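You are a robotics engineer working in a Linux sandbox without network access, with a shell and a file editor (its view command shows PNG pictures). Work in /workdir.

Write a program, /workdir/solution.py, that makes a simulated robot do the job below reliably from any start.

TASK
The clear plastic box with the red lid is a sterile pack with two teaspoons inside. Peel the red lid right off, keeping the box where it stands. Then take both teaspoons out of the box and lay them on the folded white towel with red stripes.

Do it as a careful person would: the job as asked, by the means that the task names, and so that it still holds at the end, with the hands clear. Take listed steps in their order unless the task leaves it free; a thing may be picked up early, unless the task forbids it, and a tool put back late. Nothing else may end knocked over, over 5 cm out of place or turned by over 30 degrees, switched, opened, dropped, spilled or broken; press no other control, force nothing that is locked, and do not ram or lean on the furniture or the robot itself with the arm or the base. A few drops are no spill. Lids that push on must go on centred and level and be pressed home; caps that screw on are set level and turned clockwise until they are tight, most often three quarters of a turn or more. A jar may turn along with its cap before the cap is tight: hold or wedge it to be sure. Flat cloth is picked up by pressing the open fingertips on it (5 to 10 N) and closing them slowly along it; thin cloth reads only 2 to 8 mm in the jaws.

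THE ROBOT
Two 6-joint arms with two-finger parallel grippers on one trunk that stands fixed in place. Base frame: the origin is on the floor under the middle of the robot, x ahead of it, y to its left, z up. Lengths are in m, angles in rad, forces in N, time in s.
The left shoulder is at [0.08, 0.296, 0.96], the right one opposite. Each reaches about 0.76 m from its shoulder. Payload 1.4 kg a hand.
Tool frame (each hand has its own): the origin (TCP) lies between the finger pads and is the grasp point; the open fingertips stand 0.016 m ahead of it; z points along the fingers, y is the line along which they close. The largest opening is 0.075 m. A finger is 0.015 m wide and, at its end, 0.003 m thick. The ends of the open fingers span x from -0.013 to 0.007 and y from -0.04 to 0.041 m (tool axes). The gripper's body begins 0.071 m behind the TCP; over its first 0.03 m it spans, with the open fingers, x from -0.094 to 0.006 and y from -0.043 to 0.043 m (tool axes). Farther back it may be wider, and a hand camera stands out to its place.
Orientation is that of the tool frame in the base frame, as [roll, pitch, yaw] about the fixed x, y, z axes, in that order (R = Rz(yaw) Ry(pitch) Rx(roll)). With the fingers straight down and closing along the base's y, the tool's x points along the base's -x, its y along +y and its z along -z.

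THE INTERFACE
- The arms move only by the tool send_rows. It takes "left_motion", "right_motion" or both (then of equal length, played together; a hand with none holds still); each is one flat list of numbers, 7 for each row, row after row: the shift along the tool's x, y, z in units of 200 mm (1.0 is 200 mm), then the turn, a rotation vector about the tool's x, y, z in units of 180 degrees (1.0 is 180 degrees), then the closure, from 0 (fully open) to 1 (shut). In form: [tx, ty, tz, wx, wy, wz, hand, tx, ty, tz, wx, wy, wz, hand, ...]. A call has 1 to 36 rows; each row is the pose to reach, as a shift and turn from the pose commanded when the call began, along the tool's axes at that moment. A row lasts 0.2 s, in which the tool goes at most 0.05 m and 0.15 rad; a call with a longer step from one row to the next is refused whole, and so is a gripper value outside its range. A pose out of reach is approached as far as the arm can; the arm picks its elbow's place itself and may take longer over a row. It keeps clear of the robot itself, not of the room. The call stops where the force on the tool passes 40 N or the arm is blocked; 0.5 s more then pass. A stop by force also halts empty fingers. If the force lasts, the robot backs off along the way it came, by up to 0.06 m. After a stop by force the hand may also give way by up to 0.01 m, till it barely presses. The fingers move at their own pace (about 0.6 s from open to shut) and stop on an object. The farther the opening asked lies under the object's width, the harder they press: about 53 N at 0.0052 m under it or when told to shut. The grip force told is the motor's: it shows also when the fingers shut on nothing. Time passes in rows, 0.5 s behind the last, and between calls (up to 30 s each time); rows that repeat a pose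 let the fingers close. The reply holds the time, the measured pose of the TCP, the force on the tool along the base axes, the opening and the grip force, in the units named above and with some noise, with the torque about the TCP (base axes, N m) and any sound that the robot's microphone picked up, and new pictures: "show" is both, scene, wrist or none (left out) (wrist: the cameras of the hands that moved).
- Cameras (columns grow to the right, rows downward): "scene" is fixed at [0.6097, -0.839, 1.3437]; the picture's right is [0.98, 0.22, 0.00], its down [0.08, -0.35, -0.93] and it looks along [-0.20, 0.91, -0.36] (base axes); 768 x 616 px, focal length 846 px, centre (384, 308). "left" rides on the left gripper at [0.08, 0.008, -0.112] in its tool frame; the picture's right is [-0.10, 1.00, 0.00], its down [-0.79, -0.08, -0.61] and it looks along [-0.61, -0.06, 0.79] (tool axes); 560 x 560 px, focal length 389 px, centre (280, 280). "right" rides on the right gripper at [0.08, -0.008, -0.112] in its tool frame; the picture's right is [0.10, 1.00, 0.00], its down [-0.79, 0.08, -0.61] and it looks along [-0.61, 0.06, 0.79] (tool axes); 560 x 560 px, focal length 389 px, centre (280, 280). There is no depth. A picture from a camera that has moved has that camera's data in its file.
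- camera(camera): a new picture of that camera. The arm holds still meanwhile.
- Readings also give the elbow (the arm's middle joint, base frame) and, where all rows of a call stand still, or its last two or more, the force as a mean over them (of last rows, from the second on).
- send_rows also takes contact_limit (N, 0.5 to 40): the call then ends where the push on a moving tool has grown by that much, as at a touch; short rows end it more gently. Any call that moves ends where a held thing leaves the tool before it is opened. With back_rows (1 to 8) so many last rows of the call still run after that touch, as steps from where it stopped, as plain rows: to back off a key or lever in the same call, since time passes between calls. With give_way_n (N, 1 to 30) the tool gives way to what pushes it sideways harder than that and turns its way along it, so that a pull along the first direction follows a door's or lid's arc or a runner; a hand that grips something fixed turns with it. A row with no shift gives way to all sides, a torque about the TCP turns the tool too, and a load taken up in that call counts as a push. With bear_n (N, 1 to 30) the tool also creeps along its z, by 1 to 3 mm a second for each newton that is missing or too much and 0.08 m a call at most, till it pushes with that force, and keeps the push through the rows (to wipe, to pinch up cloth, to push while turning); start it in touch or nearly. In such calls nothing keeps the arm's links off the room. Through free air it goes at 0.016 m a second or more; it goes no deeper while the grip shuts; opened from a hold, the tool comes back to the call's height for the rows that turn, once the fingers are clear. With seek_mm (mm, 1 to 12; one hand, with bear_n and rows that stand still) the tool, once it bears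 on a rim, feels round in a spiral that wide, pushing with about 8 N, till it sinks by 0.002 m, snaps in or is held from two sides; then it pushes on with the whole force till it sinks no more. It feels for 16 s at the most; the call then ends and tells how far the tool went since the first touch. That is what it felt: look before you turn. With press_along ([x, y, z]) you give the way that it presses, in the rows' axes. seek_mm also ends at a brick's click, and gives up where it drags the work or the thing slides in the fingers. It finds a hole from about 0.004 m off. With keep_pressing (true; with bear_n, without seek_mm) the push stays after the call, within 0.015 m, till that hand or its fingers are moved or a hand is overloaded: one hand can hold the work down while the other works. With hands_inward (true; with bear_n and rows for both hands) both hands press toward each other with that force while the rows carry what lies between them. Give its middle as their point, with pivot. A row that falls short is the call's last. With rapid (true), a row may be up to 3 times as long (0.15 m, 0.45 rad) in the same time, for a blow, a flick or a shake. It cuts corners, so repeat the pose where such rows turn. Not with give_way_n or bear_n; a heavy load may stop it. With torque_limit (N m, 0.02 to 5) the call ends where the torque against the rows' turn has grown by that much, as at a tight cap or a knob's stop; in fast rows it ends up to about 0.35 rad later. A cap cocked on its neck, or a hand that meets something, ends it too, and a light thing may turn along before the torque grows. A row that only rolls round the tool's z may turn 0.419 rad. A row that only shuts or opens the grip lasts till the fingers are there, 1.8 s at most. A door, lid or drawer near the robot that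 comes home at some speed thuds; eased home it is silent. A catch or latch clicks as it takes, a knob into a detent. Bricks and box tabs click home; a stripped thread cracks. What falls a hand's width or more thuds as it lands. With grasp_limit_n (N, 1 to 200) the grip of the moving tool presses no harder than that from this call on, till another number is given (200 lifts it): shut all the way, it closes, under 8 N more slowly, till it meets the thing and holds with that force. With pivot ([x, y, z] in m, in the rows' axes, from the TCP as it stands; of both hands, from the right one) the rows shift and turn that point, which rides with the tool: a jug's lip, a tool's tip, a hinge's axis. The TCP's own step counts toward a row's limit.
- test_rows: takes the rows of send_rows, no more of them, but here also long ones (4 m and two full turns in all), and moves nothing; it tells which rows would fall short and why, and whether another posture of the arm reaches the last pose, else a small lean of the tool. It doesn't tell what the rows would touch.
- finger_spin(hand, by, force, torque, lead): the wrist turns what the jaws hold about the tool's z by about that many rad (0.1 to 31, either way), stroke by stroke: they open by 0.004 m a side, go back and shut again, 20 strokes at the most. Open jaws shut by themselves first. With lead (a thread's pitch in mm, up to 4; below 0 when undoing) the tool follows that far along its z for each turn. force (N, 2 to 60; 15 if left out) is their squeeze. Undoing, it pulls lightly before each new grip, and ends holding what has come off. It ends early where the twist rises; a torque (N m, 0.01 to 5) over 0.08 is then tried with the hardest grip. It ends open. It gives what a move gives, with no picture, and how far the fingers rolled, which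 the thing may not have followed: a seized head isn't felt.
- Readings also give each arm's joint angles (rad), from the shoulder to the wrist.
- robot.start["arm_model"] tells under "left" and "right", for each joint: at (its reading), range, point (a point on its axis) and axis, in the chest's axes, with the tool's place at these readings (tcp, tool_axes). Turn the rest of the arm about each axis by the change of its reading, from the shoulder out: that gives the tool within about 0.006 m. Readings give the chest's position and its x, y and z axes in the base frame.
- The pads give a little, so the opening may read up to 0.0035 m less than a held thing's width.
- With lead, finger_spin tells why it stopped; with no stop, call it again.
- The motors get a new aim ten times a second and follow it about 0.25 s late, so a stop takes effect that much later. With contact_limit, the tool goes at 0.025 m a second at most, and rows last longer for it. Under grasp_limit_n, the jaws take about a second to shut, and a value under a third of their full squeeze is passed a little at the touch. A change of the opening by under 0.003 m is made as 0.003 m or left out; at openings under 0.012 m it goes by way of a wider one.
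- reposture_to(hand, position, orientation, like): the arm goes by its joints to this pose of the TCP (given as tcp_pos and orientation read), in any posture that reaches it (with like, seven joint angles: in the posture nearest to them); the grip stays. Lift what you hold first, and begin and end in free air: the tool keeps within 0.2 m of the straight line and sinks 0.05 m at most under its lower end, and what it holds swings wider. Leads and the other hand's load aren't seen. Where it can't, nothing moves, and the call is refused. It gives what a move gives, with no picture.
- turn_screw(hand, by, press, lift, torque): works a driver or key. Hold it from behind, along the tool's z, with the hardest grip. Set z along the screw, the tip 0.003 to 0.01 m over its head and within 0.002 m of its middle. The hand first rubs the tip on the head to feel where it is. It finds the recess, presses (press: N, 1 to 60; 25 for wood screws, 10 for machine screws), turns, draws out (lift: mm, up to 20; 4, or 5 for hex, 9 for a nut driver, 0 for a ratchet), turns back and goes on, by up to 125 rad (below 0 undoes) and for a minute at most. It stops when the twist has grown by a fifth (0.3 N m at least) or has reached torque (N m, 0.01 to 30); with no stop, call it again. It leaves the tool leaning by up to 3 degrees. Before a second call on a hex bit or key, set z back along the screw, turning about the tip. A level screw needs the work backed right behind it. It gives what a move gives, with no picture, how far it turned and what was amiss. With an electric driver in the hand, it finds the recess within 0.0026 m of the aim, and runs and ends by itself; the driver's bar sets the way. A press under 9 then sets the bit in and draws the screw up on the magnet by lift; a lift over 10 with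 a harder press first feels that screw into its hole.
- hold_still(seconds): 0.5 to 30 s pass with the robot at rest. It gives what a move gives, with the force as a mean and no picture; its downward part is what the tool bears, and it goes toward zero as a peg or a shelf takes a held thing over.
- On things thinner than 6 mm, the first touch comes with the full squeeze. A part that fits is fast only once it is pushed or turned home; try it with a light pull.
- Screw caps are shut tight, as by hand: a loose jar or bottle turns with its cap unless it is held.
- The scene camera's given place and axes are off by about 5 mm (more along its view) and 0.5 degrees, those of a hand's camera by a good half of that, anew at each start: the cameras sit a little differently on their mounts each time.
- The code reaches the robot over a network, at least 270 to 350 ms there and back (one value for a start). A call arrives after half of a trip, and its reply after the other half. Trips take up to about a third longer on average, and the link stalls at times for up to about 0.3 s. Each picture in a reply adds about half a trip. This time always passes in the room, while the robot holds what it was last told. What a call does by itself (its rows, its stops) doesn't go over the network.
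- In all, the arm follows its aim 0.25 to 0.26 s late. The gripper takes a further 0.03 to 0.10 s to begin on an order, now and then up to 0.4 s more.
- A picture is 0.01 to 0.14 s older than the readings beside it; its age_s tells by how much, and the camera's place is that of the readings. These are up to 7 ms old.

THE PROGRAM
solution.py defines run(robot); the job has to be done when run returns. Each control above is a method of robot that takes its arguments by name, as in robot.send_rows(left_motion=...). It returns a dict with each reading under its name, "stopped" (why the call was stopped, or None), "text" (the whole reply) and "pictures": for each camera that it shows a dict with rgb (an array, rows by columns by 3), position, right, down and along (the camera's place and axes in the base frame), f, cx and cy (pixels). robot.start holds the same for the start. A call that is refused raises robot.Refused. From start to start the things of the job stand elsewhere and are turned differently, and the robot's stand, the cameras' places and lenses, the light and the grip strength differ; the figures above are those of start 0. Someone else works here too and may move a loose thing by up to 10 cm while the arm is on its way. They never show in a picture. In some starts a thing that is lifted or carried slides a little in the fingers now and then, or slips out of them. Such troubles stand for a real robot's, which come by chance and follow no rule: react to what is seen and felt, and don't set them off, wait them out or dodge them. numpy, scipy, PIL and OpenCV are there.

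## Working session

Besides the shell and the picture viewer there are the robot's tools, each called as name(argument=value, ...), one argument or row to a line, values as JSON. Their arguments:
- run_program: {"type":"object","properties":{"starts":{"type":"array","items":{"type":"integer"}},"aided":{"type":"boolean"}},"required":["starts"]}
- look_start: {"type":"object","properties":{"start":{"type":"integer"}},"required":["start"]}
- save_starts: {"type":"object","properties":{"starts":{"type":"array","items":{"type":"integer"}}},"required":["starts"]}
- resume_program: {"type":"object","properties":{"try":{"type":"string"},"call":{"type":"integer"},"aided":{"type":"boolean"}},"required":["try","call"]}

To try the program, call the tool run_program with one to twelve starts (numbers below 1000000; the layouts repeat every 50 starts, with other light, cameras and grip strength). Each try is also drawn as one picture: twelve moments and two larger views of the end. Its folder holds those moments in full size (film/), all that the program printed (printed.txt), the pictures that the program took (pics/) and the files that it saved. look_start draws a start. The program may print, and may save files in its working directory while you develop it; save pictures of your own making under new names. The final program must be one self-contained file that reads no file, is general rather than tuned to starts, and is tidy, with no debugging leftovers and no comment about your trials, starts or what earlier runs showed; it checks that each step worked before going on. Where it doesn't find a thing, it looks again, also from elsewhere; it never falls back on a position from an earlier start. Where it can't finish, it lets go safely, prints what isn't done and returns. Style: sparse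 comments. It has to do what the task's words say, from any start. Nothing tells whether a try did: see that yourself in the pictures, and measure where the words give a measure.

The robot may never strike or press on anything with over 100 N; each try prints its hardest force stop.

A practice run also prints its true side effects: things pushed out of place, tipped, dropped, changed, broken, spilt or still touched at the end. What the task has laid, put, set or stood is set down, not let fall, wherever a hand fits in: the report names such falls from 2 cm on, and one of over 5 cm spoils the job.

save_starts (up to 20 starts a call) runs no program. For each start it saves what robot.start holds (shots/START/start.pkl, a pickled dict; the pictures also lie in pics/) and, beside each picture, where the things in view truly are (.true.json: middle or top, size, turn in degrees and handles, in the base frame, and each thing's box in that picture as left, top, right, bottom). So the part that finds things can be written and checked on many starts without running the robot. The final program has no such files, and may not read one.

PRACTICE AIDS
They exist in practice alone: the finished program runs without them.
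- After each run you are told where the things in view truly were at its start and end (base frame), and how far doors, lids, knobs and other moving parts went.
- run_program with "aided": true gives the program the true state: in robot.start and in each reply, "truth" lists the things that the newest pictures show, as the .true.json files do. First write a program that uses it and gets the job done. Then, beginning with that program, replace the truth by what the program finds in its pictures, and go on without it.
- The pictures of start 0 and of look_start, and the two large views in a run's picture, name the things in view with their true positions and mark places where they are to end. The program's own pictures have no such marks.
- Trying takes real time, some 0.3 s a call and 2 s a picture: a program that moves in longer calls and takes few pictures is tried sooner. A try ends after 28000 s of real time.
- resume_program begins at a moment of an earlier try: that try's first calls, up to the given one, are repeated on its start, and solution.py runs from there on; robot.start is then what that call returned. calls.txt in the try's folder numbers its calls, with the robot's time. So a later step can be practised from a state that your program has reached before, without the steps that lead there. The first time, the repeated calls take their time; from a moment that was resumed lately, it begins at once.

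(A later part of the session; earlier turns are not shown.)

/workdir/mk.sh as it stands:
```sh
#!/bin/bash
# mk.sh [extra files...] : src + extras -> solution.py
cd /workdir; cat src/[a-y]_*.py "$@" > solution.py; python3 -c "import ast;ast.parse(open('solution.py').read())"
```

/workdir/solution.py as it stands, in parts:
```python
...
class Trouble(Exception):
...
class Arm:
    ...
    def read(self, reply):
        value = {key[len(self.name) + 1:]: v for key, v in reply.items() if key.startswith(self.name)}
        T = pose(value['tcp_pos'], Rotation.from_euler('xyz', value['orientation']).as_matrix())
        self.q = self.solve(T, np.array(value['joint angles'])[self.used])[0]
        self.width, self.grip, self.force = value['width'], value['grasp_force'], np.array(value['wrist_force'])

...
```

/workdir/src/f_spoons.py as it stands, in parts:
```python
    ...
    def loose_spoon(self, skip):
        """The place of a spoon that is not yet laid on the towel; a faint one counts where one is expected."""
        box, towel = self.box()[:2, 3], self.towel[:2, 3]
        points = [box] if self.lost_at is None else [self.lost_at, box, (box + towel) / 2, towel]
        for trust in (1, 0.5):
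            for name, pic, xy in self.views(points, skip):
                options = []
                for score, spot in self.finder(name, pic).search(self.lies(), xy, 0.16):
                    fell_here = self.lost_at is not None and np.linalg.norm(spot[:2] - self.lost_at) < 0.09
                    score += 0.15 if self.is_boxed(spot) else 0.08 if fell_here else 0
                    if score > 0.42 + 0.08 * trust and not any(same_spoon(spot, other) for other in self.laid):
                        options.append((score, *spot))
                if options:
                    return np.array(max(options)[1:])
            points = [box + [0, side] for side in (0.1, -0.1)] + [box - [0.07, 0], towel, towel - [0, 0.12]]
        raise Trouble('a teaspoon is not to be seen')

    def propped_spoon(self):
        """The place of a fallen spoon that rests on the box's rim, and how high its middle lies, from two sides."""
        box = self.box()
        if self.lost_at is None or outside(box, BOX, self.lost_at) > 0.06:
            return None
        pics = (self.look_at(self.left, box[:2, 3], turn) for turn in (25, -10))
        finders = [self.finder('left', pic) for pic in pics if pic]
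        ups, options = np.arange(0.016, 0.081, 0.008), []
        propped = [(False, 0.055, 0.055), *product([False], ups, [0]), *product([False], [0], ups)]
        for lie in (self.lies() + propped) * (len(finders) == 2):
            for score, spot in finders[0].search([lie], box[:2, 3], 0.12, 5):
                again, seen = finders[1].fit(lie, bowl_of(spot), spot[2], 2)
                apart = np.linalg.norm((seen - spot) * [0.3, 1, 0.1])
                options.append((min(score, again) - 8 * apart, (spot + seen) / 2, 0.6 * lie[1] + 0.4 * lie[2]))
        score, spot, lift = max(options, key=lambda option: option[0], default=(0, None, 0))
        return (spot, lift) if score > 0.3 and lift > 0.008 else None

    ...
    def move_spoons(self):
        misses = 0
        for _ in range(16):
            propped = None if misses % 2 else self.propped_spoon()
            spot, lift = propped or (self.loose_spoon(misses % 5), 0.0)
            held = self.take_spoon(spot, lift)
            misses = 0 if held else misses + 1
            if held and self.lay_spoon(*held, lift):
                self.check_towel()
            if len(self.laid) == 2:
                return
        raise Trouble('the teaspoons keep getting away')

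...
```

run_program(
  starts=[140,142,143,145,146,147,148,149],
  aided=true,
)

```text
start 140: the program ran to its end; ended at 281 s after 134 calls; force stops 0; side effects: none; picture: runs/072_start140/film.png
truly, at the start (base frame, m): food box middle [0.5, 0.08, 0.93], turned 0.0 degrees; teaspoon middle [0.5, 0.092, 0.912], turned 1.0 degrees; folded tea towel middle [0.482, -0.156, 0.908], turned -151.0 degrees; teaspoon middle [0.5, 0.068, 0.911], turned 1.0 degrees; cutlery drawer middle [0.573, 0.356, 0.726], slid to 0.0 (shut 0.0, open 0.42); lid middle [0.5, 0.08, 0.959], turned 0.0 degrees; mug middle [0.67, 0.265, 0.947], turned -150.0 degrees; side plate middle [0.72, 0.435, 0.91], turned -90.0 degrees; crockery cupboard door middle [0.377, -0.232, 0.475], turned to 0.0 degrees (shut 0.0, open 100.0)
truly, at the end (base frame, m): food box middle [0.501, 0.078, 0.93], turned -3.0 degrees; teaspoon middle [0.48, -0.182, 0.924], turned 17.0 degrees; folded tea towel middle [0.482, -0.156, 0.908], turned -151.0 degrees; teaspoon middle [0.466, -0.123, 0.924], turned 1.0 degrees; lid middle [0.541, -0.388, 0.918], turned -102.0 degrees; mug middle [0.67, 0.265, 0.947], turned -150.0 degrees; cutlery drawer middle [0.573, 0.356, 0.726], slid to 0.0 (shut 0.0, open 0.42); side plate middle [0.72, 0.435, 0.91], turned -90.0 degrees; tumbler middle [0.7, 0.595, 0.946], turned -90.0 degrees; mug middle [0.68, 0.14, 0.947], turned 160.0 degrees
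truly, parts that move: cutlery drawer slides from 0 (shut) to 420 (open) mm: 0 at the start, 0 to 0 on the way, 0 at the end; crockery cupboard door turns from 0 (shut) to 100 (open) degrees: 0 at the start, 0 to 0 on the way, 0 at the end

start 142: the program ran to its end; ended at 269 s after 127 calls; force stops 0; side effects: none; picture: runs/072_start142/film.png
truly, at the start (base frame, m): food box middle [0.55, 0.13, 0.93], turned 0.0 degrees; teaspoon middle [0.55, 0.142, 0.912], turned 1.0 degrees; folded tea towel middle [0.52, -0.087, 0.908], turned 122.0 degrees; teaspoon middle [0.55, 0.118, 0.911], turned 1.0 degrees; lid middle [0.55, 0.13, 0.959], turned 0.0 degrees; cutlery drawer middle [0.623, 0.406, 0.726], slid to 0.0 (shut 0.0, open 0.42); mug middle [0.72, 0.315, 0.947], turned -150.0 degrees; crockery cupboard door middle [0.427, -0.182, 0.475], turned to 0.0 degrees (shut 0.0, open 100.0)
truly, at the end (base frame, m): food box middle [0.55, 0.129, 0.93], turned -1.0 degrees; teaspoon middle [0.503, -0.102, 0.924], turned -39.0 degrees; folded tea towel middle [0.522, -0.088, 0.908], turned 122.0 degrees; teaspoon middle [0.525, -0.067, 0.924], turned -38.0 degrees; lid middle [0.581, -0.317, 0.918], turned -91.0 degrees; mug middle [0.72, 0.315, 0.947], turned -150.0 degrees; cutlery drawer middle [0.623, 0.406, 0.726], slid to 0.0 (shut 0.0, open 0.42)
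truly, parts that move: cutlery drawer slides from 0 (shut) to 420 (open) mm: 0 at the start, 0 to 0 on the way, 0 at the end; crockery cupboard door turns from 0 (shut) to 100 (open) degrees: 0 at the start, 0 to 0 on the way, 0 at the end

start 143: the program ran to its end; ended at 245 s after 122 calls; force stops 0; side effects: none; picture: runs/072_start143/film.png
truly, at the start (base frame, m): food box middle [0.5, 0.18, 0.93], turned 0.0 degrees; teaspoon middle [0.5, 0.192, 0.912], turned 1.0 degrees; folded tea towel middle [0.498, -0.139, 0.908], turned -163.0 degrees; teaspoon middle [0.5, 0.168, 0.911], turned 1.0 degrees; lid middle [0.5, 0.18, 0.959], turned 0.0 degrees; cutlery drawer middle [0.573, 0.456, 0.726], slid to 0.0 (shut 0.0, open 0.42); mug middle [0.67, 0.365, 0.947], turned -150.0 degrees; mug middle [0.68, 0.24, 0.947], turned 160.0 degrees
truly, at the end (base frame, m): food box middle [0.498, 0.181, 0.93], turned -2.0 degrees; teaspoon middle [0.476, -0.147, 0.924], turned -65.0 degrees; folded tea towel middle [0.498, -0.14, 0.908], turned -164.0 degrees; teaspoon middle [0.521, -0.113, 0.924], turned -48.0 degrees; mug middle [0.67, 0.365, 0.947], turned -150.0 degrees; mug middle [0.68, 0.24, 0.947], turned 160.0 degrees; side plate middle [0.72, 0.535, 0.91], turned -90.0 degrees
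truly, parts that move: cutlery drawer slides from 0 (shut) to 420 (open) mm: 0 at the start, 0 to 0 on the way, 0 at the end; kettle switch turns from 0 (shut) to 14 (open) degrees: 0 at the start, 0 to 0 on the way, 0 at the end

start 145: the program ran to its end; ended at 250 s after 121 calls; force stops 0; side effects: none; picture: runs/072_start145/film.png
truly, at the start (base frame, m): food box middle [0.55, 0.18, 0.93], turned 0.0 degrees; teaspoon middle [0.55, 0.192, 0.912], turned 1.0 degrees; folded tea towel middle [0.476, -0.152, 0.908], turned 5.0 degrees; teaspoon middle [0.55, 0.168, 0.911], turned 1.0 degrees; lid middle [0.55, 0.18, 0.959], turned 0.0 degrees; cutlery drawer middle [0.623, 0.456, 0.726], slid to 0.0 (shut 0.0, open 0.42); turner middle [0.67, 0.283, 0.718], turned 0.0 degrees; mug middle [0.72, 0.365, 0.947], turned -150.0 degrees; cutlery tray middle [0.64, 0.54, 0.733], turned -90.0 degrees; mug middle [0.73, 0.24, 0.947], turned 160.0 degrees
truly, at the end (base frame, m): food box middle [0.553, 0.179, 0.93], turned 1.0 degrees; teaspoon middle [0.457, -0.16, 0.924], turned -45.0 degrees; folded tea towel middle [0.473, -0.156, 0.908], turned 7.0 degrees; teaspoon middle [0.494, -0.12, 0.924], turned -47.0 degrees; mug middle [0.72, 0.365, 0.947], turned -150.0 degrees
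truly, parts that move: cutlery drawer slides from 0 (shut) to 420 (open) mm: 0 at the start, 0 to 0 on the way, 0 at the end; kettle switch turns from 0 (shut) to 14 (open) degrees: 0 at the start, 0 to 0 on the way, 0 at the end

start 146: the program ran to its end; ended at 261 s after 127 calls; force stops 0; side effects: used spoon was dropped, not set down; teaspoon was let fall 12 cm into its place; picture: runs/072_start146/film.png
truly, at the start (base frame, m): food box middle [0.55, 0.18, 0.93], turned 0.0 degrees; teaspoon middle [0.55, 0.192, 0.912], turned 1.0 degrees; folded tea towel middle [0.463, -0.112, 0.908], turned 175.0 degrees; teaspoon middle [0.55, 0.168, 0.911], turned 1.0 degrees; lid middle [0.55, 0.18, 0.959], turned 0.0 degrees; cutlery drawer middle [0.623, 0.456, 0.726], slid to 0.0 (shut 0.0, open 0.42); turner middle [0.67, 0.283, 0.718], turned 0.0 degrees; mug middle [0.72, 0.365, 0.947], turned -150.0 degrees; mug middle [0.73, 0.24, 0.947], turned 160.0 degrees; cutlery tray middle [0.64, 0.54, 0.733], turned -90.0 degrees
truly, at the end (base frame, m): food box middle [0.552, 0.193, 0.93], turned 4.0 degrees; teaspoon middle [0.661, -0.037, 0.908], turned 144.0 degrees; folded tea towel middle [0.464, -0.113, 0.908], turned 175.0 degrees; teaspoon middle [0.442, -0.122, 0.924], turned -50.0 degrees; lid middle [0.579, -0.334, 0.918], turned -109.0 degrees; mug middle [0.72, 0.365, 0.947], turned -150.0 degrees
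truly, parts that move: cutlery drawer slides from 0 (shut) to 420 (open) mm: 0 at the start, 0 to 0 on the way, 0 at the end
Not done: 1 of 2 teaspoons are not on the towel (a teaspoon lies out of reach).

start 147: the program ran to its end; ended at 292 s after 139 calls; force stops 0; side effects: none; picture: runs/072_start147/film.png
truly, at the start (base frame, m): food box middle [0.5, 0.08, 0.93], turned 0.0 degrees; teaspoon middle [0.5, 0.092, 0.912], turned 1.0 degrees; folded tea towel middle [0.429, -0.139, 0.908], turned -75.0 degrees; teaspoon middle [0.5, 0.068, 0.911], turned 1.0 degrees; cutlery drawer middle [0.573, 0.356, 0.726], slid to 0.0 (shut 0.0, open 0.42); lid middle [0.5, 0.08, 0.959], turned 0.0 degrees; mug middle [0.67, 0.265, 0.947], turned -150.0 degrees; crockery cupboard door middle [0.377, -0.232, 0.475], turned to 0.0 degrees (shut 0.0, open 100.0)
truly, at the end (base frame, m): food box middle [0.499, 0.09, 0.93], turned -3.0 degrees; teaspoon middle [0.42, -0.171, 0.925], turned -52.0 degrees; folded tea towel middle [0.431, -0.141, 0.908], turned -75.0 degrees; teaspoon middle [0.437, -0.126, 0.924], turned -51.0 degrees; mug middle [0.67, 0.265, 0.947], turned -150.0 degrees; side plate middle [0.72, 0.435, 0.91], turned -90.0 degrees; cutlery drawer middle [0.573, 0.356, 0.726], slid to 0.0 (shut 0.0, open 0.42); tumbler middle [0.7, 0.595, 0.946], turned -90.0 degrees
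truly, parts that move: cutlery drawer slides from 0 (shut) to 420 (open) mm: 0 at the start, 0 to 0 on the way, 0 at the end; crockery cupboard door turns from 0 (shut) to 100 (open) degrees: 0 at the start, 0 to 0 on the way, 0 at the end; kettle switch turns from 0 (shut) to 14 (open) degrees: 0 at the start, 0 to 0 on the way, 0 at the end

start 148: the program ran to its end; ended at 350 s after 164 calls; force stops 0; side effects: none; picture: runs/072_start148/film.png
truly, at the start (base frame, m): food box middle [0.5, 0.18, 0.93], turned 0.0 degrees; teaspoon middle [0.5, 0.192, 0.912], turned 1.0 degrees; folded tea towel middle [0.576, -0.037, 0.908], turned -102.0 degrees; teaspoon middle [0.5, 0.168, 0.911], turned 1.0 degrees; lid middle [0.5, 0.18, 0.959], turned 0.0 degrees; cutlery drawer middle [0.573, 0.456, 0.726], slid to 0.0 (shut 0.0, open 0.42); mug middle [0.68, 0.24, 0.947], turned 160.0 degrees
truly, at the end (base frame, m): food box middle [0.501, 0.18, 0.93], turned 0.0 degrees; teaspoon middle [0.557, -0.048, 0.924], turned -33.0 degrees; folded tea towel middle [0.58, -0.038, 0.908], turned -103.0 degrees; teaspoon middle [0.6, -0.008, 0.925], turned 146.0 degrees; lid middle [0.506, -0.192, 0.918], turned -20.0 degrees; mug middle [0.67, 0.365, 0.947], turned -150.0 degrees; mug middle [0.68, 0.24, 0.947], turned 160.0 degrees; side plate middle [0.72, 0.535, 0.91], turned -90.0 degrees
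truly, parts that move: cutlery drawer slides from 0 (shut) to 420 (open) mm: 0 at the start, 0 to 0 on the way, 0 at the end; kettle switch turns from 0 (shut) to 14 (open) degrees: 0 at the start, 0 to 0 on the way, 0 at the end

start 149: the program ran to its end; ended at 222 s after 120 calls; force stops 0; side effects: none; picture: runs/072_start149/film.png
truly, at the start (base frame, m): food box middle [0.5, 0.18, 0.93], turned 0.0 degrees; teaspoon middle [0.5, 0.192, 0.912], turned 1.0 degrees; folded tea towel middle [0.554, 0.001, 0.908], turned -123.0 degrees; teaspoon middle [0.5, 0.168, 0.911], turned 1.0 degrees; lid middle [0.5, 0.18, 0.959], turned 0.0 degrees; cutlery drawer middle [0.573, 0.456, 0.726], slid to 0.0 (shut 0.0, open 0.42); mug middle [0.67, 0.365, 0.947], turned -150.0 degrees; mug middle [0.68, 0.24, 0.947], turned 160.0 degrees
truly, at the end (base frame, m): food box middle [0.5, 0.181, 0.93], turned 0.0 degrees; teaspoon middle [0.554, 0.026, 0.924], turned -31.0 degrees; folded tea towel middle [0.555, 0.0, 0.908], turned -123.0 degrees; teaspoon middle [0.534, -0.014, 0.924], turned -30.0 degrees; lid middle [0.513, -0.179, 0.918], turned -29.0 degrees; mug middle [0.67, 0.365, 0.947], turned -150.0 degrees; mug middle [0.68, 0.24, 0.947], turned 160.0 degrees; side plate middle [0.72, 0.535, 0.91], turned -90.0 degrees
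truly, parts that move: cutlery drawer slides from 0 (shut) to 420 (open) mm: 0 at the start, 0 to 0 on the way, 0 at the end; kettle switch turns from 0 (shut) to 14 (open) degrees: 0 at the start, 0 to 0 on the way, 0 at the end
```

```bash
cd /workdir && for d in runs/072_start*; do echo "== ${d##*_}"; sed -n '/VARIANT/p;/STAGED/,$p' $d/log.txt | grep -v "^#\|^ *T:\|see_towel\|propped_spoon None" | tr -s ' ' | cut -c1-100 | head -14; done; echo; sed -n '/lid_is_off/,$p' runs/072_start146/log.txt | tr -s ' ' | cut -c1-210 | sed 's/lead=[^F]*//' | head -70
```

```text
== start140
VARIANT 1:-20:-110:0:0:110
STAGED 0.9
 step lay_spoon False
 spoons right 0.49 [466.9 -75. ] 53 d=5,2,-5 | 0.42 [ 530.9 -111. ] -38 F | 0.37 [ 469.8 -100. ] 98 
 take ('right', 0, 54) refit 0.71 [-2. 1.2 3.8] d=4,4,1
 step lay_spoon True
 spoons right 0.53 [ 483.6 -181. ] 19 d=4,-0,2 | 0.27 [ 506.4 -235.9] 16 F | 0.26 [ 428.3 -233.9] -5
 spoons right 0.36 [ 531.9 -110. ] -39 F | 0.30 [421.6 81.9] 84 F | 0.23 [ 466. -102.5] 116 F 
 spoons left 0.43 [500.6 68.2] -8 d=-0,-3,-7 | 0.29 [467.4 -56.6] -154 F | 0.20 [623.6 187.7] 70 F 
 take ('left', 0, 54) refit 0.52 [ 0.9 -0. 3.8] d=1,-3,1
 step lay_spoon True
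 spoons right 0.56 [ 460. -126.] 3 d=-6,-3,2 | 0.55 [ 483.6 -181.3] 18 d=4,-0,1 
END [ 4. -60. -25.] z0.924 [-13. -45. -15.] z0.924
== start142
VARIANT 1:0:0:0:10:-100
STAGED 1
 step lay_spoon False
 spoons left 0.47 [564.2 119.8] -4 d=11,-2,-5 | 0.46 [547.9 126.6] 27 d=-1,-8,8 | 0.25 [501.6 68.2] 
 take ('left', 0, 54) refit 0.50 [-10. 1.2 2.6] d=1,3,-2
 step lay_spoon True
 spoons right 0.56 [520.6 -65.7] -46 d=-4,-3,-8 | 0.33 [516.2 -54.2] -27 d=-14,4,11 
 spoons left 0.51 [549.5 132.2] 12 d=-0,1,-1 | 0.38 [520.4 7.5] -155 F | 0.31 [541.2 166.6] 3 F 
 take ('left', 0, 54) refit 0.50 [-3. -0.3 -0.2] d=-3,3,-1
 step lay_spoon True
 spoons right 0.53 [ 494.8 -106.5] -41 d=-4,-9,-2 | 0.50 [522.2 -68.1] -41 d=-2,-3,-3 | 0.40 [ 501.1
END [-15. -58. -11.] z0.924 [ 3. -63. -29.] z0.924
== start143
VARIANT 1:0:-130:-30:0:100
STAGED 1
 left hand out of reach, approached as far as the arm can: row 11 (row 11: joint 4 at its end (1 is 
 step lay_spoon False
 spoons left 0.52 [488.2 92.1] -31 d=11,3,3 | 0.38 [518.2 175. ] 1 d=17,-1,1 
 take ('left', 0, 54) refit 0.59 [ 2.7 -3.2 -1.5] d=16,0,4
 step lay_spoon True
 spoons right 0.46 [ 478.4 -150. ] -61 d=4,1,4 | 0.30 [ 607.8 -257.1] 100 F | 0.26 [ 470.8 -111.7] 1
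 spoons left 0.37 [458. -65.3] 23 F | 0.29 [521.9 176.2] 3 d=21,0,3 | 0.28 [608.9 87.8] -111 F 
 spoons left 0.53 [515.9 175. ] -4 d=15,-1,-4 | 0.18 [481.1 234.1] 27 F | 0.17 [528.9 121.9] -134 F 
 take ('left', 0, 54) refit 0.68 [-3.1 -0.1 0.6] d=11,-4,2
 step lay_spoon True
 spoons right 0.48 [ 530.2 -114. ] -53 d=7,6,-5 | 0.45 [ 479.1 -150.8] -61 d=5,1,4 | 0.40 [ 541.7 -1
END [-14. -56. -12.] z0.924 [ 1. -49. -19.] z0.924
== start145
VARIANT 2:-30:-90:-20:0:110
STAGED 1
 step lay_spoon False
 spoons left 0.53 [507.4 120.3] -26 d=15,7,6 | 0.32 [472.5 -61. ] 16 F | 0.24 [511.2 148.5] -91 F 
 take ('left', 0, 54) refit 0.53 [-1.3 0. -4.8] d=13,7,0
 step lay_spoon True
 spoons right 0.54 [ 505.2 -116.3] -49 d=5,11,-2 | 0.49 [ 518.3 -116.1] -43 d=14,20,4 | 0.46 [ 465.7
END [-20. -63. -25.] z0.924 [ 8. -49. -13.] z0.924
== start146
VARIANT 1:0:-150:0:0:-110
STAGED 1
 step lay_spoon False
 spoons left 0.37 [469.9 -27. ] 0 F | 0.27 [574.9 6.4] -1 F | 0.26 [625. 32.9] -98 F 
 spoons left 0.45 [574.5 193.3] -4 d=18,1,-2 | 0.26 [643.3 245.8] -0 F | 0.24 [688.3 295.5] 64 F 
 take ('left', 0, 54) refit 0.51 [-6.7 -1.5 6.9] d=15,-1,4
 step lay_spoon True
 spoons right 0.54 [ 446.2 -128.8] -48 d=8,-1,2 | 0.28 [ 482.8 -201.7] -4 F | 0.26 [ 511.9 -206.2] -
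 spoons left 0.35 [578.7 0.3] -12 F | 0.34 [469.9 -29. ] 1 F | 0.27 [604.4 -0.2] -64 F 
 spoons left 0.33 [651.1 240.1] 6 F | 0.26 [698.9 299.8] 96 F | 0.23 [609.7 64.2] -88 F 
 spoons left 0.44 [465.3 -28.6] 0 F | 0.30 [ 436.6 -109.1] 122 F | 0.27 [569.8 -17.5] 19 F 
 spoons right 0.55 [ 444.1 -127.4] -47 d=5,-2,3 | 0.27 [ 514.6 -204.2] -170 F | 0.26 [ 566.7 -241.7]
 spoons left 0.34 [602.3 24.2] -56 F | 0.25 [586. 6.7] -47 F | 0.21 [627.8 34.5] -59 F 
 spoons left 0.35 [649.9 -28.8] 134 d=14,-0,-10 | 0.29 [689.5 389.1] -91 F | 0.27 [637.6 261.1] -171
== start147
VARIANT 1:-20:-90:10:-20:0
STAGED 1
 step lay_spoon False
 spoons left 0.49 [506.3 70.6] -1 d=8,-3,-3 | 0.45 [475.2 25.7] 8 d=-1,1,2 | 0.33 [425. -54.8] 4 F 
 take ('left', 0, 54) refit 0.58 [-5.3 2.7 1.1] d=3,-2,1
 step lay_spoon False
 spoons left 0.54 [471. 24.5] 4 d=-5,0,-2 | 0.53 [496.8 72.5] -4 d=-0,-3,-1 | 0.43 [444.9 -55.8] -17
 take ('left', 0, 54) refit 0.63 [ 4.9 -1. 0.7] d=5,-4,-0
 step lay_spoon True
 spoons right 0.62 [ 431.1 -130.4] -48 d=1,-7,3 | 0.20 [ 470. -239.1] 37 F | 0.19 [ 490.1 -204.7] -1
 spoons left 0.56 [471. 24.] 4 d=-5,-0,-2 | 0.41 [435.9 -60.1] -171 F | 0.31 [435.6 -41.9] 28 F 
 take ('left', 0, 54) refit 0.69 [-8.9 -1.5 1.4] d=-15,0,-0
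 step lay_spoon True
 spoons right 0.64 [ 415.3 -173.1] -52 d=-1,-5,0 | 0.60 [ 436.2 -128.4] -55 d=1,-2,-4 | 0.33 [ 410.4
== start148
VARIANT 1:-20:-110:0:0:-110
STAGED 1
 step lay_spoon False
 spoons left 0.45 [509.3 187. ] 3 d=8,-4,2 | 0.38 [486.6 -3.5] 77 F | 0.31 [505.4 11.2] 59 F 
 take ('left', 0, 54) refit 0.58 [-6.1 -0.2 -2.3] d=2,-5,-0
 step lay_spoon True
 spoons right 0.61 [556.5 -1.2] 152 d=1,8,3 | 0.48 [551.5 -55.8] -29 d=2,-7,4 | 0.31 [ 644.2 -107.3]
 spoons left 0.43 [492.1 -11.2] 63 F | 0.34 [485.4 -7.6] 73 F | 0.28 [499.7 30. ] 18 F 
 take None refit 0.43 [ 4.8 10.9 1.4] F
 spoons left 0.45 [488.9 -16.9] 68 F | 0.29 [478.4 -30.1] 81 F | 0.27 [502.6 35. ] 16 F 
 take None refit 0.43 [ 4.9 12.9 5.3] F
 spoons right 0.55 [560.8 0.8] 151 d=-2,4,2 | 0.48 [564.6 9.8] 139 d=-1,-6,-10 | 0.45 [542.6 -0.2] 1
 take None refit 0.53 [-8. 0.3 -2.4] d=6,8,-2
 spoons left 0.33 [468.5 33.2] -10 F | 0.32 [541.5 38.4] 169 F | 0.27 [512. 22.6] 57 F 
== start149
VARIANT 2:-20:-100:-20:-20:0
STAGED 1
 step lay_spoon False
 spoons left 0.58 [476.2 98. ] -21 d=-5,3,-2 | 0.37 [465. 30.6] 63 F 
 take ('left', 0, 54) refit 0.52 [10.4 -3.6 0.7] d=6,3,2
 step lay_spoon True
 spoons left 0.59 [559.7 22.1] -31 d=7,-0,0 | 0.59 [539.1 -17. ] -31 d=6,-0,-1 
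END [ 3. -58. -27.] z0.924 [ -2. -56. -22.] z0.924

 step lid_is_off True [ 580. -336.] 75
 step propped_spoon None
#73 [122.7] look_at/move L tip=[-69.5 18.2 146.4] dip=64 F=[-3.3 0.8 -1.8] w=74.9 g=0 
 spoons left 0.58 [554.9 193.7] -4 d=2,-1,-3 | 0.50 [556.3 168.1] -4 d=4,-2,-4 | 0.23 [679.1 295.7] 65 F 
#75 [126.6] take_spoon/move L tip=[-63.9 6.5 98.2] dip=53 F=[-4.5 1.3 -4.3] w=46.9 g=0 
#77 [130.3] take_spoon/move L tip=[ 1.9 14.6 42. ] dip=53 F=[ 3.5 -1.6 0.5] w=16.8 g=0 
#78 [132.5] take_spoon/move L tip=[ 0.5 12. 10.7] dip=53 F=[ 0.6 -0.4 2. ] w=16.8 g=0 
#79 [134.8] take_spoon/jaws L tip=[ 1.3 11.6 10.4] dip=53 F=[-3.4 0.7 0.1] w=4.9 g=23 
 T: box [0.554, 0.183, 0.93] y-3 t0; teaspoon [0.555, 0.195, 0.912] y-2 t23; teaspoon [0.554, 0.171, 0.911] y-1 t19
 take ('left', 0, 54) refit 0.53 [20.9 -1.5 0.9] d=21,-2,-1
#80 [137.5] carry_spoon/move L tip=[ 0.3 12.5 84.4] dip=53 F=[-5.8 1.7 -3.6] w=4.9 g=23 
 T: box [0.554, 0.182, 0.93] y-3 t0; teaspoon [0.554, 0.196, 0.985] y-2 t23; teaspoon [0.554, 0.176, 0.911] y-2 t13
#81 [140.8] carry_spoon/move L tip=[ 1.5 -139.2 108.1] dip=44 F=[ 1.5 -0.6 0.6] w=4.9 g=23 
 T: teaspoon [0.557, 0.045, 1.003] y-5 t22; towel [0.463, -0.112, 0.908] y175 t0
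#82 [145.2] carry_spoon/move L tip=[ -4. -147.6 156.9] dip=-24 F=[-3.7 1.9 7.7] w=4.9 g=23 
 T: box [0.57, 0.183, 0.931] y1 t0; teaspoon [0.551, 0.035, 1.048] y11 t90; teaspoon [0.57, 0.176, 0.911] y3 t13
STAGED 1
#83 [146.7] carry_spoon/jaws L tip=[ -4. -147.6 156.8] dip=-24 F=[-2.8 1.7 8.1] w=30.1 g=0 
 T: teaspoon [0.639, -0.029, 0.923] y140 t152
#84 [148.5] carry_spoon/move L tip=[ -31.7 -117.4 124.1] dip=-16 F=[ 2.6 -0.5 -3.8] w=30.1 g=0 
 T: box [0.556, 0.199, 0.93] y-3 t0; teaspoon [0.661, -0.037, 0.908] y144 t176; teaspoon [0.556, 0.192, 0.911] y-1 t13; lid [0.579, -0.334, 0.918] y-109 t0
#85 [153.1] carry_spoon/move L tip=[ 4.1 -139.8 116. ] dip=43 F=[-2.5 1.9 -0.1] w=30.1 g=0 
 T: box [0.557, 0.2, 0.93] y-3 t0; teaspoon [0.556, 0.193, 0.911] y-2 t13
 step lay_spoon False
 step propped_spoon None
#86 [155.4] look_at/move L tip=[-83.8 -97.7 130.9] dip=61 F=[ 0.9 -0.6 -0.2] w=30.1 g=0 
 spoons left 0.37 [469.9 -27. ] 0 F | 0.27 [574.9 6.4] -1 F | 0.26 [625. 32.9] -98 F 
#88 [160.1] look_at/move L tip=[-67.6 19.3 142.1] dip=64 F=[-6.6 2. -4.2] w=30.1 g=0 
 spoons left 0.45 [574.5 193.3] -4 d=18,1,-2 | 0.26 [643.3 245.8] -0 F | 0.24 [688.3 295.5] 64 F 
#90 [164.8] take_spoon/move L tip=[-62.8 4.3 94.3] dip=53 F=[ 4.4 -1.1 2.7] w=17.8 g=0 
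#92 [168.1] take_spoon/move L tip=[-13.1 15.3 39.6] dip=53 F=[ 4. -1.4 1.7] w=17.8 g=0 
#93 [170.4] take_spoon/move L tip=[-12.3 15.2 10.9] dip=53 F=[-2.7 1. 1.5] w=17.8 g=0 
 T: box [0.552, 0.191, 0.93] y4 t0; teaspoon [0.553, 0.187, 0.911] y2 t13
#94 [172.7] take_spoon/jaws L tip=[-12.1 14.9 10.6] dip=53 F=[-2.7 0.3 0.6] w=4.6 g=22 
 T: box [0.552, 0.193, 0.93] y4 t0; towel [0.463, -0.112, 0.908] y175 t0; teaspoon [0.553, 0.193, 0.911] y-1 t14
 take ('left', 0, 54) refit 0.51 [-6.7 -1.5 6.9] d=15,-1,4
#95 [175.4] carry_spoon/move L tip=[-12.4 15.4 82.6] dip=53 F=[-3.8 1.9 -1.8] w=4.6 g=22 
 T: teaspoon [0.553, 0.193, 0.983] y-1 t14
#96 [179.2] carry_spoon/move L tip=[-136.8 -282.3 66.4] dip=50 F=[-2.4 2.1 -0.4] w=4.6 g=22 
 T: teaspoon [0.436, -0.093, 0.963] y-49 t23
 see_towel left True 0.55 [ 462. -112.] -3
#98 [181.6] carry_spoon/move L tip=[-132.3 -307.1 47.9] dip=54 F=[ 3.6 -4.2 2. ] w=4.6 g=22 
 T: teaspoon [0.441, -0.118, 0.945] y-50 t23
#99 [183.8] carry_spoon/move L tip=[-127.5 -308.1 27. ] dip=53 F=[ 4.1 -5. 3.2] w=4.6 g=22 
 T: teaspoon [0.661, -0.037, 0.908] y144 t176; towel [0.464, -0.113, 0.908] y175 t0; teaspoon [0.444, -0.12, 0.924] y-50 t23
#100 [186.1] lay_spoon/jaws L tip=[-128.1 -308.9 27.3] dip=53 F=[-0.4 0.1 -0.3] w=17.5 g=0 
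 T: teaspoon [0.442, -0.122, 0.924] y-50 t0; lid [0.579, -0.334, 0.918] y-109 t0
#101 [187.7] lay_spoon/move L tip=[-133.5 -302. 49.9] dip=55 F=[-0.1 -0.4 -2. ] w=17.5 g=0 
 step lay_spoon True
#102 [192.3] park/move L tip=[-241. 204. 154.6] dip=60 F=[-2.6 -4.2 -3.7] w=17.5 g=0 
#103 [195.2] look_at/move R tip=[-172.4 -308. 150.3] dip=72 F=[-5.4 -2.9 -3.2] w=74.5 g=0 
 see_towel right True 0.70 [ 462. -120.] -3
 spoons right 0.54 [ 446.2 -128.8] -48 d=8,-1,2 | 0.28 [ 482.8 -201.7] -4 F | 0.26 [ 511.9 -206.2] -46 F 
 step propped_spoon None
#105 [201.1] park/move R tip=[-249.2 -550.5 158.6] dip=60 F=[-2.1 2.3 -2.7] w=74.5 g=0 
#106 [204.6] look_at/move L tip=[-93.1 -96.9 143.1] dip=59 F=[ 4.8 -0.4 3. ] w=17.5 g=0 
 spoons left 0.35 [578.7 0.3] -12 F | 0.34 [469.9 -29. ] 1 F | 0.27 [604.4 -0.2] -64 F 
#108 [209.2] look_at/move L tip=[-70. 19. 143.5] dip=63 F=[-5.5 1. -2.4] w=17.5 g=0 
 spoons left 0.33 [651.1 240.1] 6 F | 0.26 [698.9 299.8] 96 F | 0.23 [609.7 64.2] -88 F 
#110 [214.0] look_at/move L tip=[-123. -112.8 144.4] dip=64 F=[-2.1 1.1 -1.1] w=17.5 g=0 
 spoons left 0.44 [465.3 -28.6] 0 F | 0.30 [ 436.6 -109.1] 122 F | 0.27 [569.8 -17.5] 19 F 
#112 [219.9] park/move L tip=[-241.5 202.9 154.9] dip=60 F=[-1.4 -1.9 -3.1] w=17.5 g=0 
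#113 [222.7] look_at/move R tip=[-169.3 -315.5 156.2] dip=72 F=[-5.5 -1.9 -4.3] w=74.5 g=0 
 spoons right 0.55 [ 444.1 -127.4] -47 d=5,-2,3 | 0.27 [ 514.6 -204.2] -170 F | 0.26 [ 566.7 -241.7] -128 F 
#115 [228.1] park/move R tip=[-252.6 -548.6 157. ] dip=61 F=[1.4 0.8 0.7] w=74.5 g=0 
#116 [231.6] look_at/move L tip=[-110.5 -125.6 131.9] dip=56 F=[-7.3 5.8 -4.6] w=17.5 g=0 
 spoons left 0.34 [602.3 24.2] -56 F | 0.25 [586. 6.7] -47 F | 0.21 [627.8 34.5] -59 F 
#118 [236.4] look_at/move L tip=[-80.1 -9. 143.6] dip=60 F=[-3.5 0.3 -0.8] w=17.5 g=0 
 spoons left 0.35 [649.9 -28.8] 134 d=14,-0,-10 | 0.29 [689.5 389.1] -91 F | 0.27 [637.6 261.1] -171 F 
#120 [241.0] look_at/move L tip=[-144.3 -131.9 137.9] dip=60 F=[-3.5 2.7 -3.6] w=17.5 g=0 
```

View /workdir/runs/072_start146/film.png

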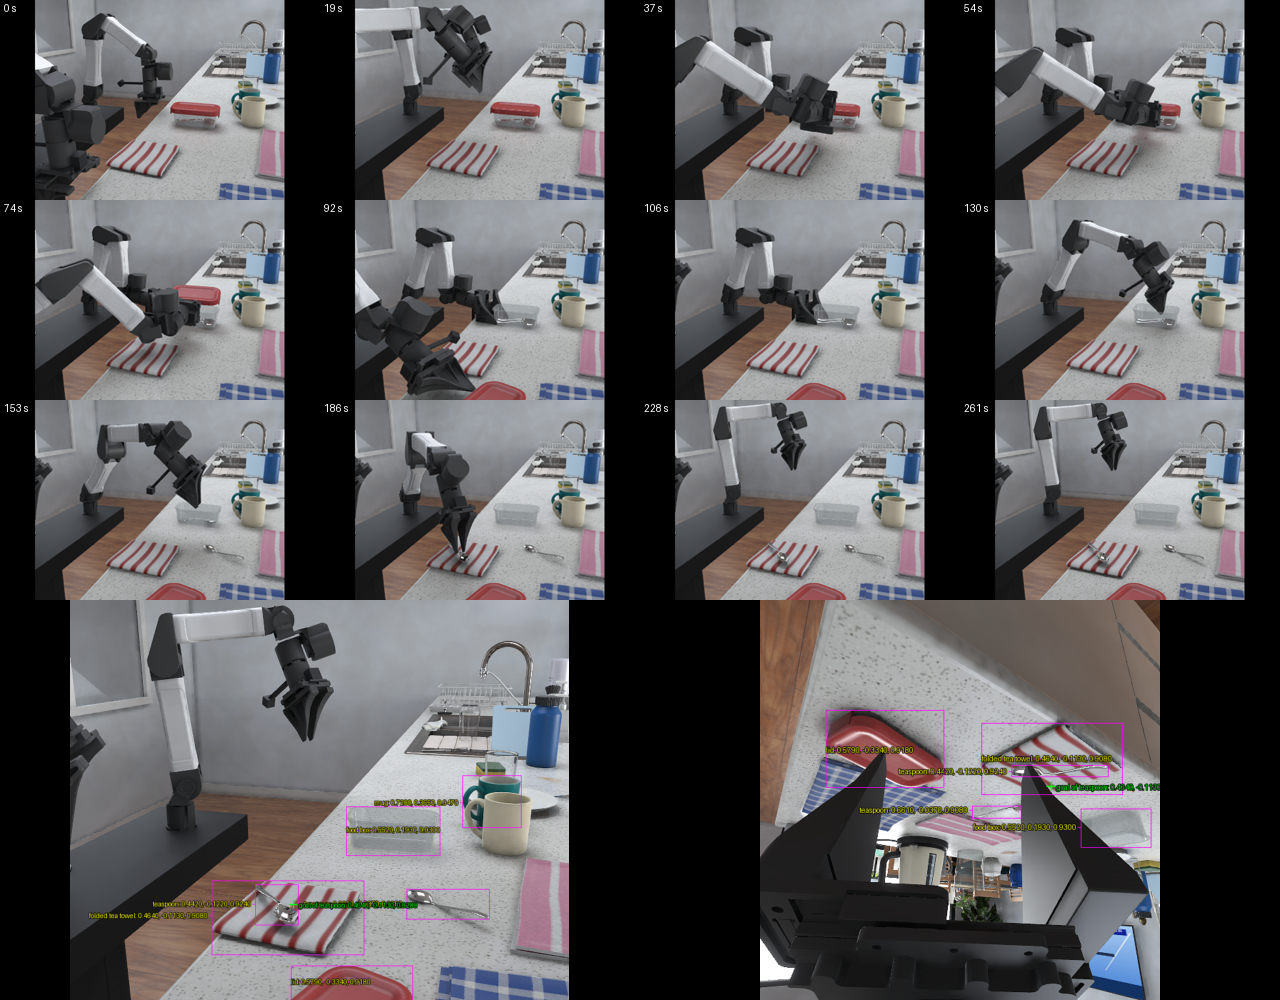

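```bash
cd /workdir && python3 - <<'E'
def sub(path, pairs):
    s=open(path).read()
    for a,b in pairs:
        assert s.count(a)==1,(path,a,s.count(a))
        s=s.replace(a,b)
    open(path,'w').write(s)
sub('src/f_spoons.py',[
('''"""The place of a spoon that is not yet laid on the towel; a faint one counts where one is expected."""''',
 '''"""The place and lift (none) of a flat spoon that is not yet laid; a faint one counts where one is expected."""'''),
("return np.array(max(options)[1:])","return np.array(max(options)[1:]), 0.0"),
("""        raise Trouble('a teaspoon is not to be seen')

    def propped""","""        return None

    def propped"""),
("""            propped = None if misses % 2 else self.propped_spoon()
            spot, lift = propped or (self.loose_spoon(misses % 5), 0.0)
""","""            if misses % 2:
                found = self.loose_spoon(misses % 5) or self.propped_spoon()
            else:
                found = self.propped_spoon() or self.loose_spoon(misses % 5)
            if not found:
                raise Trouble('a teaspoon is not to be seen')
            spot, lift = found
"""),
])
E
./mk.sh; awk 'length>120{print FILENAME": "FNR": "length}' solution.py; python3 -m pyflakes solution.py 2>&1 | head; diff old/sol_068.py solution.py; ls runs | sed 's/.*start//' | sort -nu | tr '\n' ' '
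```

```text
python3.13: No module named pyflakes
315a316
> # Its lie tells whether it is upturned, and how high its bowl and its end are propped
317a319
> FACE_UP, FACE_DOWN = (False, 0.0, 0.0), (True, 0.0, 0.0)
342,343c344,348
< def lying(places, floor, props, P):
<     """Where a spoon's own points are at each of the places; its bowl and its end lie props above the floor."""
---
> def lying(places, floor, lie, P):
>     """Where a spoon's own points are at each of the places; upturned, it rests on its neck and its bowl's tip."""
>     upturned, *props = lie
>     if upturned:
>         P = np.column_stack([P[:, :2], 0.016 - 0.144 * P[:, 0] - P[:, 2]])
355c360
<         self.pic, self.C, self.floor, self.props = pic, C, floor, (0.0, 0.0)
---
>         self.pic, self.C, self.floor = pic, C, floor
369,370c374,375
<     def pixels(self, places, P):
<         points = lying(places, self.floor, self.props, P)
---
>     def pixels(self, lie, places, P):
>         points = lying(places, self.floor, lie, P)
373c378
<     def parts(self, places):
---
>     def parts(self, lie, places):
378c383
<         edges, ahead, inside = (self.pixels(places, P) for P in (SPOON_EDGES, SPOON_AHEAD, SPOON_INSIDE))
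---
>         edges, ahead, inside = (self.pixels(lie, places, P) for P in (SPOON_EDGES, SPOON_AHEAD, SPOON_INSIDE))
383,384c388,389
<     def score(self, places):
<         rim, one, other, flank, other_flank, beyond, glints, bowl, handle = self.parts(places).T
---
>     def score(self, lie, places):
>         rim, one, other, flank, other_flank, beyond, glints, bowl, handle = self.parts(lie, places).T
389c394
<     def fit(self, bowl, yaw=0.0, spread=180):
---
>     def fit(self, lie, bowl, yaw=0.0, spread=180):
398c403
<             scores = self.score(places)
---
>             scores = self.score(lie, places)
403c408
<     def search(self, middle, half, most=12):
---
>     def search(self, lies, middle, half, most=12):
406c411
<         view.points[:, 2] = self.floor(view.points[:, :2]) + self.props[0] + 0.008
---
>         view.points[:, 2] = self.floor(view.points[:, :2]) + lies[0][1] + 0.008
410c415
<             fits.append(self.fit(xy))
---
>             fits.append(max((self.fit(lie, xy) for lie in lies), key=lambda fit: fit[0]))
1028a1034,1037
>     def lies(self):
>         """Only a spoon that has fallen can be upturned."""
>         return [FACE_UP] if self.lost_at is None else [FACE_UP, FACE_DOWN]
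> 
1034c1043
<         """The place of a spoon that is not yet laid on the towel; a faint one counts where one is expected."""
---
>         """The place and lift (none) of a flat spoon that is not yet laid; a faint one counts where one is expected."""
1040c1049
<                 for score, spot in self.finder(name, pic).search(xy, 0.16):
---
>                 for score, spot in self.finder(name, pic).search(self.lies(), xy, 0.16):
1046c1055
<                     return np.array(max(options)[1:])
---
>                     return np.array(max(options)[1:]), 0.0
1048c1057
<         raise Trouble('a teaspoon is not to be seen')
---
>         return None
1058,1062c1067,1070
<         for props in [(0, 0), (0.055, 0.055), *product(ups, [0]), *product([0], ups)] * (len(finders) == 2):
<             first, second = finders
<             first.props = second.props = props
<             for score, spot in first.search(box[:2, 3], 0.12, 5):
<                 again, seen = second.fit(bowl_of(spot), spot[2], 2)
---
>         propped = [(False, 0.055, 0.055), *product([False], ups, [0]), *product([False], [0], ups)]
>         for lie in (self.lies() + propped) * (len(finders) == 2):
>             for score, spot in finders[0].search([lie], box[:2, 3], 0.12, 5):
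>                 again, seen = finders[1].fit(lie, bowl_of(spot), spot[2], 2)
1064c1072
<                 options.append((min(score, again) - 8 * apart, (spot + seen) / 2, 0.6 * props[0] + 0.4 * props[1]))
---
>                 options.append((min(score, again) - 8 * apart, (spot + seen) / 2, 0.6 * lie[1] + 0.4 * lie[2]))
1095c1103
<         """The spoon's place as seen from just behind it, or None; the box has moved as the spoon in it has."""
---
>         """Where to grip the spoon as seen from just behind it, or None; the box has moved as the spoon in it has."""
1097,1098c1105,1107
<         fits = [finder.fit(bowl, spot[2], 12) for bowl in spoon_line(spot, BOWL_AT + np.array([0, -0.02, 0.02]))]
<         score, seen = max(fits, key=lambda fit: fit[0])
---
>         bowls = spoon_line(spot, BOWL_AT + np.array([0, -0.02, 0.02]))
>         fits = [(*finder.fit(lie, bowl, spot[2], 12), lie) for lie, bowl in product(self.lies(), bowls)]
>         score, seen, lie = max(fits, key=lambda fit: fit[0])
1105a1115,1116
>         if lie == FACE_DOWN:  # its handle clears the floor only behind the middle
>             seen[:2] = spoon_line(seen, [-0.012])[0]
1190c1201
<             spots = [spot for score, spot in self.finder(name, pic).search(self.towel[:2, 3], 0.12)
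---
>             spots = [spot for score, spot in self.finder(name, pic).search(self.lies(), self.towel[:2, 3], 0.12)
1203,1204c1214,1221
<         for _ in range(10):
<             spot, lift = self.propped_spoon() or (self.loose_spoon(misses % 5), 0.0)
---
>         for _ in range(16):
>             if misses % 2:
>                 found = self.loose_spoon(misses % 5) or self.propped_spoon()
>             else:
>                 found = self.propped_spoon() or self.loose_spoon(misses % 5)
>             if not found:
>                 raise Trouble('a teaspoon is not to be seen')
>             spot, lift = found
0 1 2 3 4 5 6 7 8 9 10 11 12 13 30 31 32 33 34 35 36 37 38 39 40 41 42 43 44 45 46 47 48 49 50 51 52 53 54 55 56 57 58 59 60 61 62 63 64 65 66 67 68 69 70 71 72 73 74 75 76 77 78 79 80 81 82 84 87 88 89 101 104 105 107 109 111 112 113 114 115 116 122 127 139 140 142 143 145 146 147 148 149 151 154 155 159 200 201 202 203 204 205 206 208 209 210 216 217 252 302 
```

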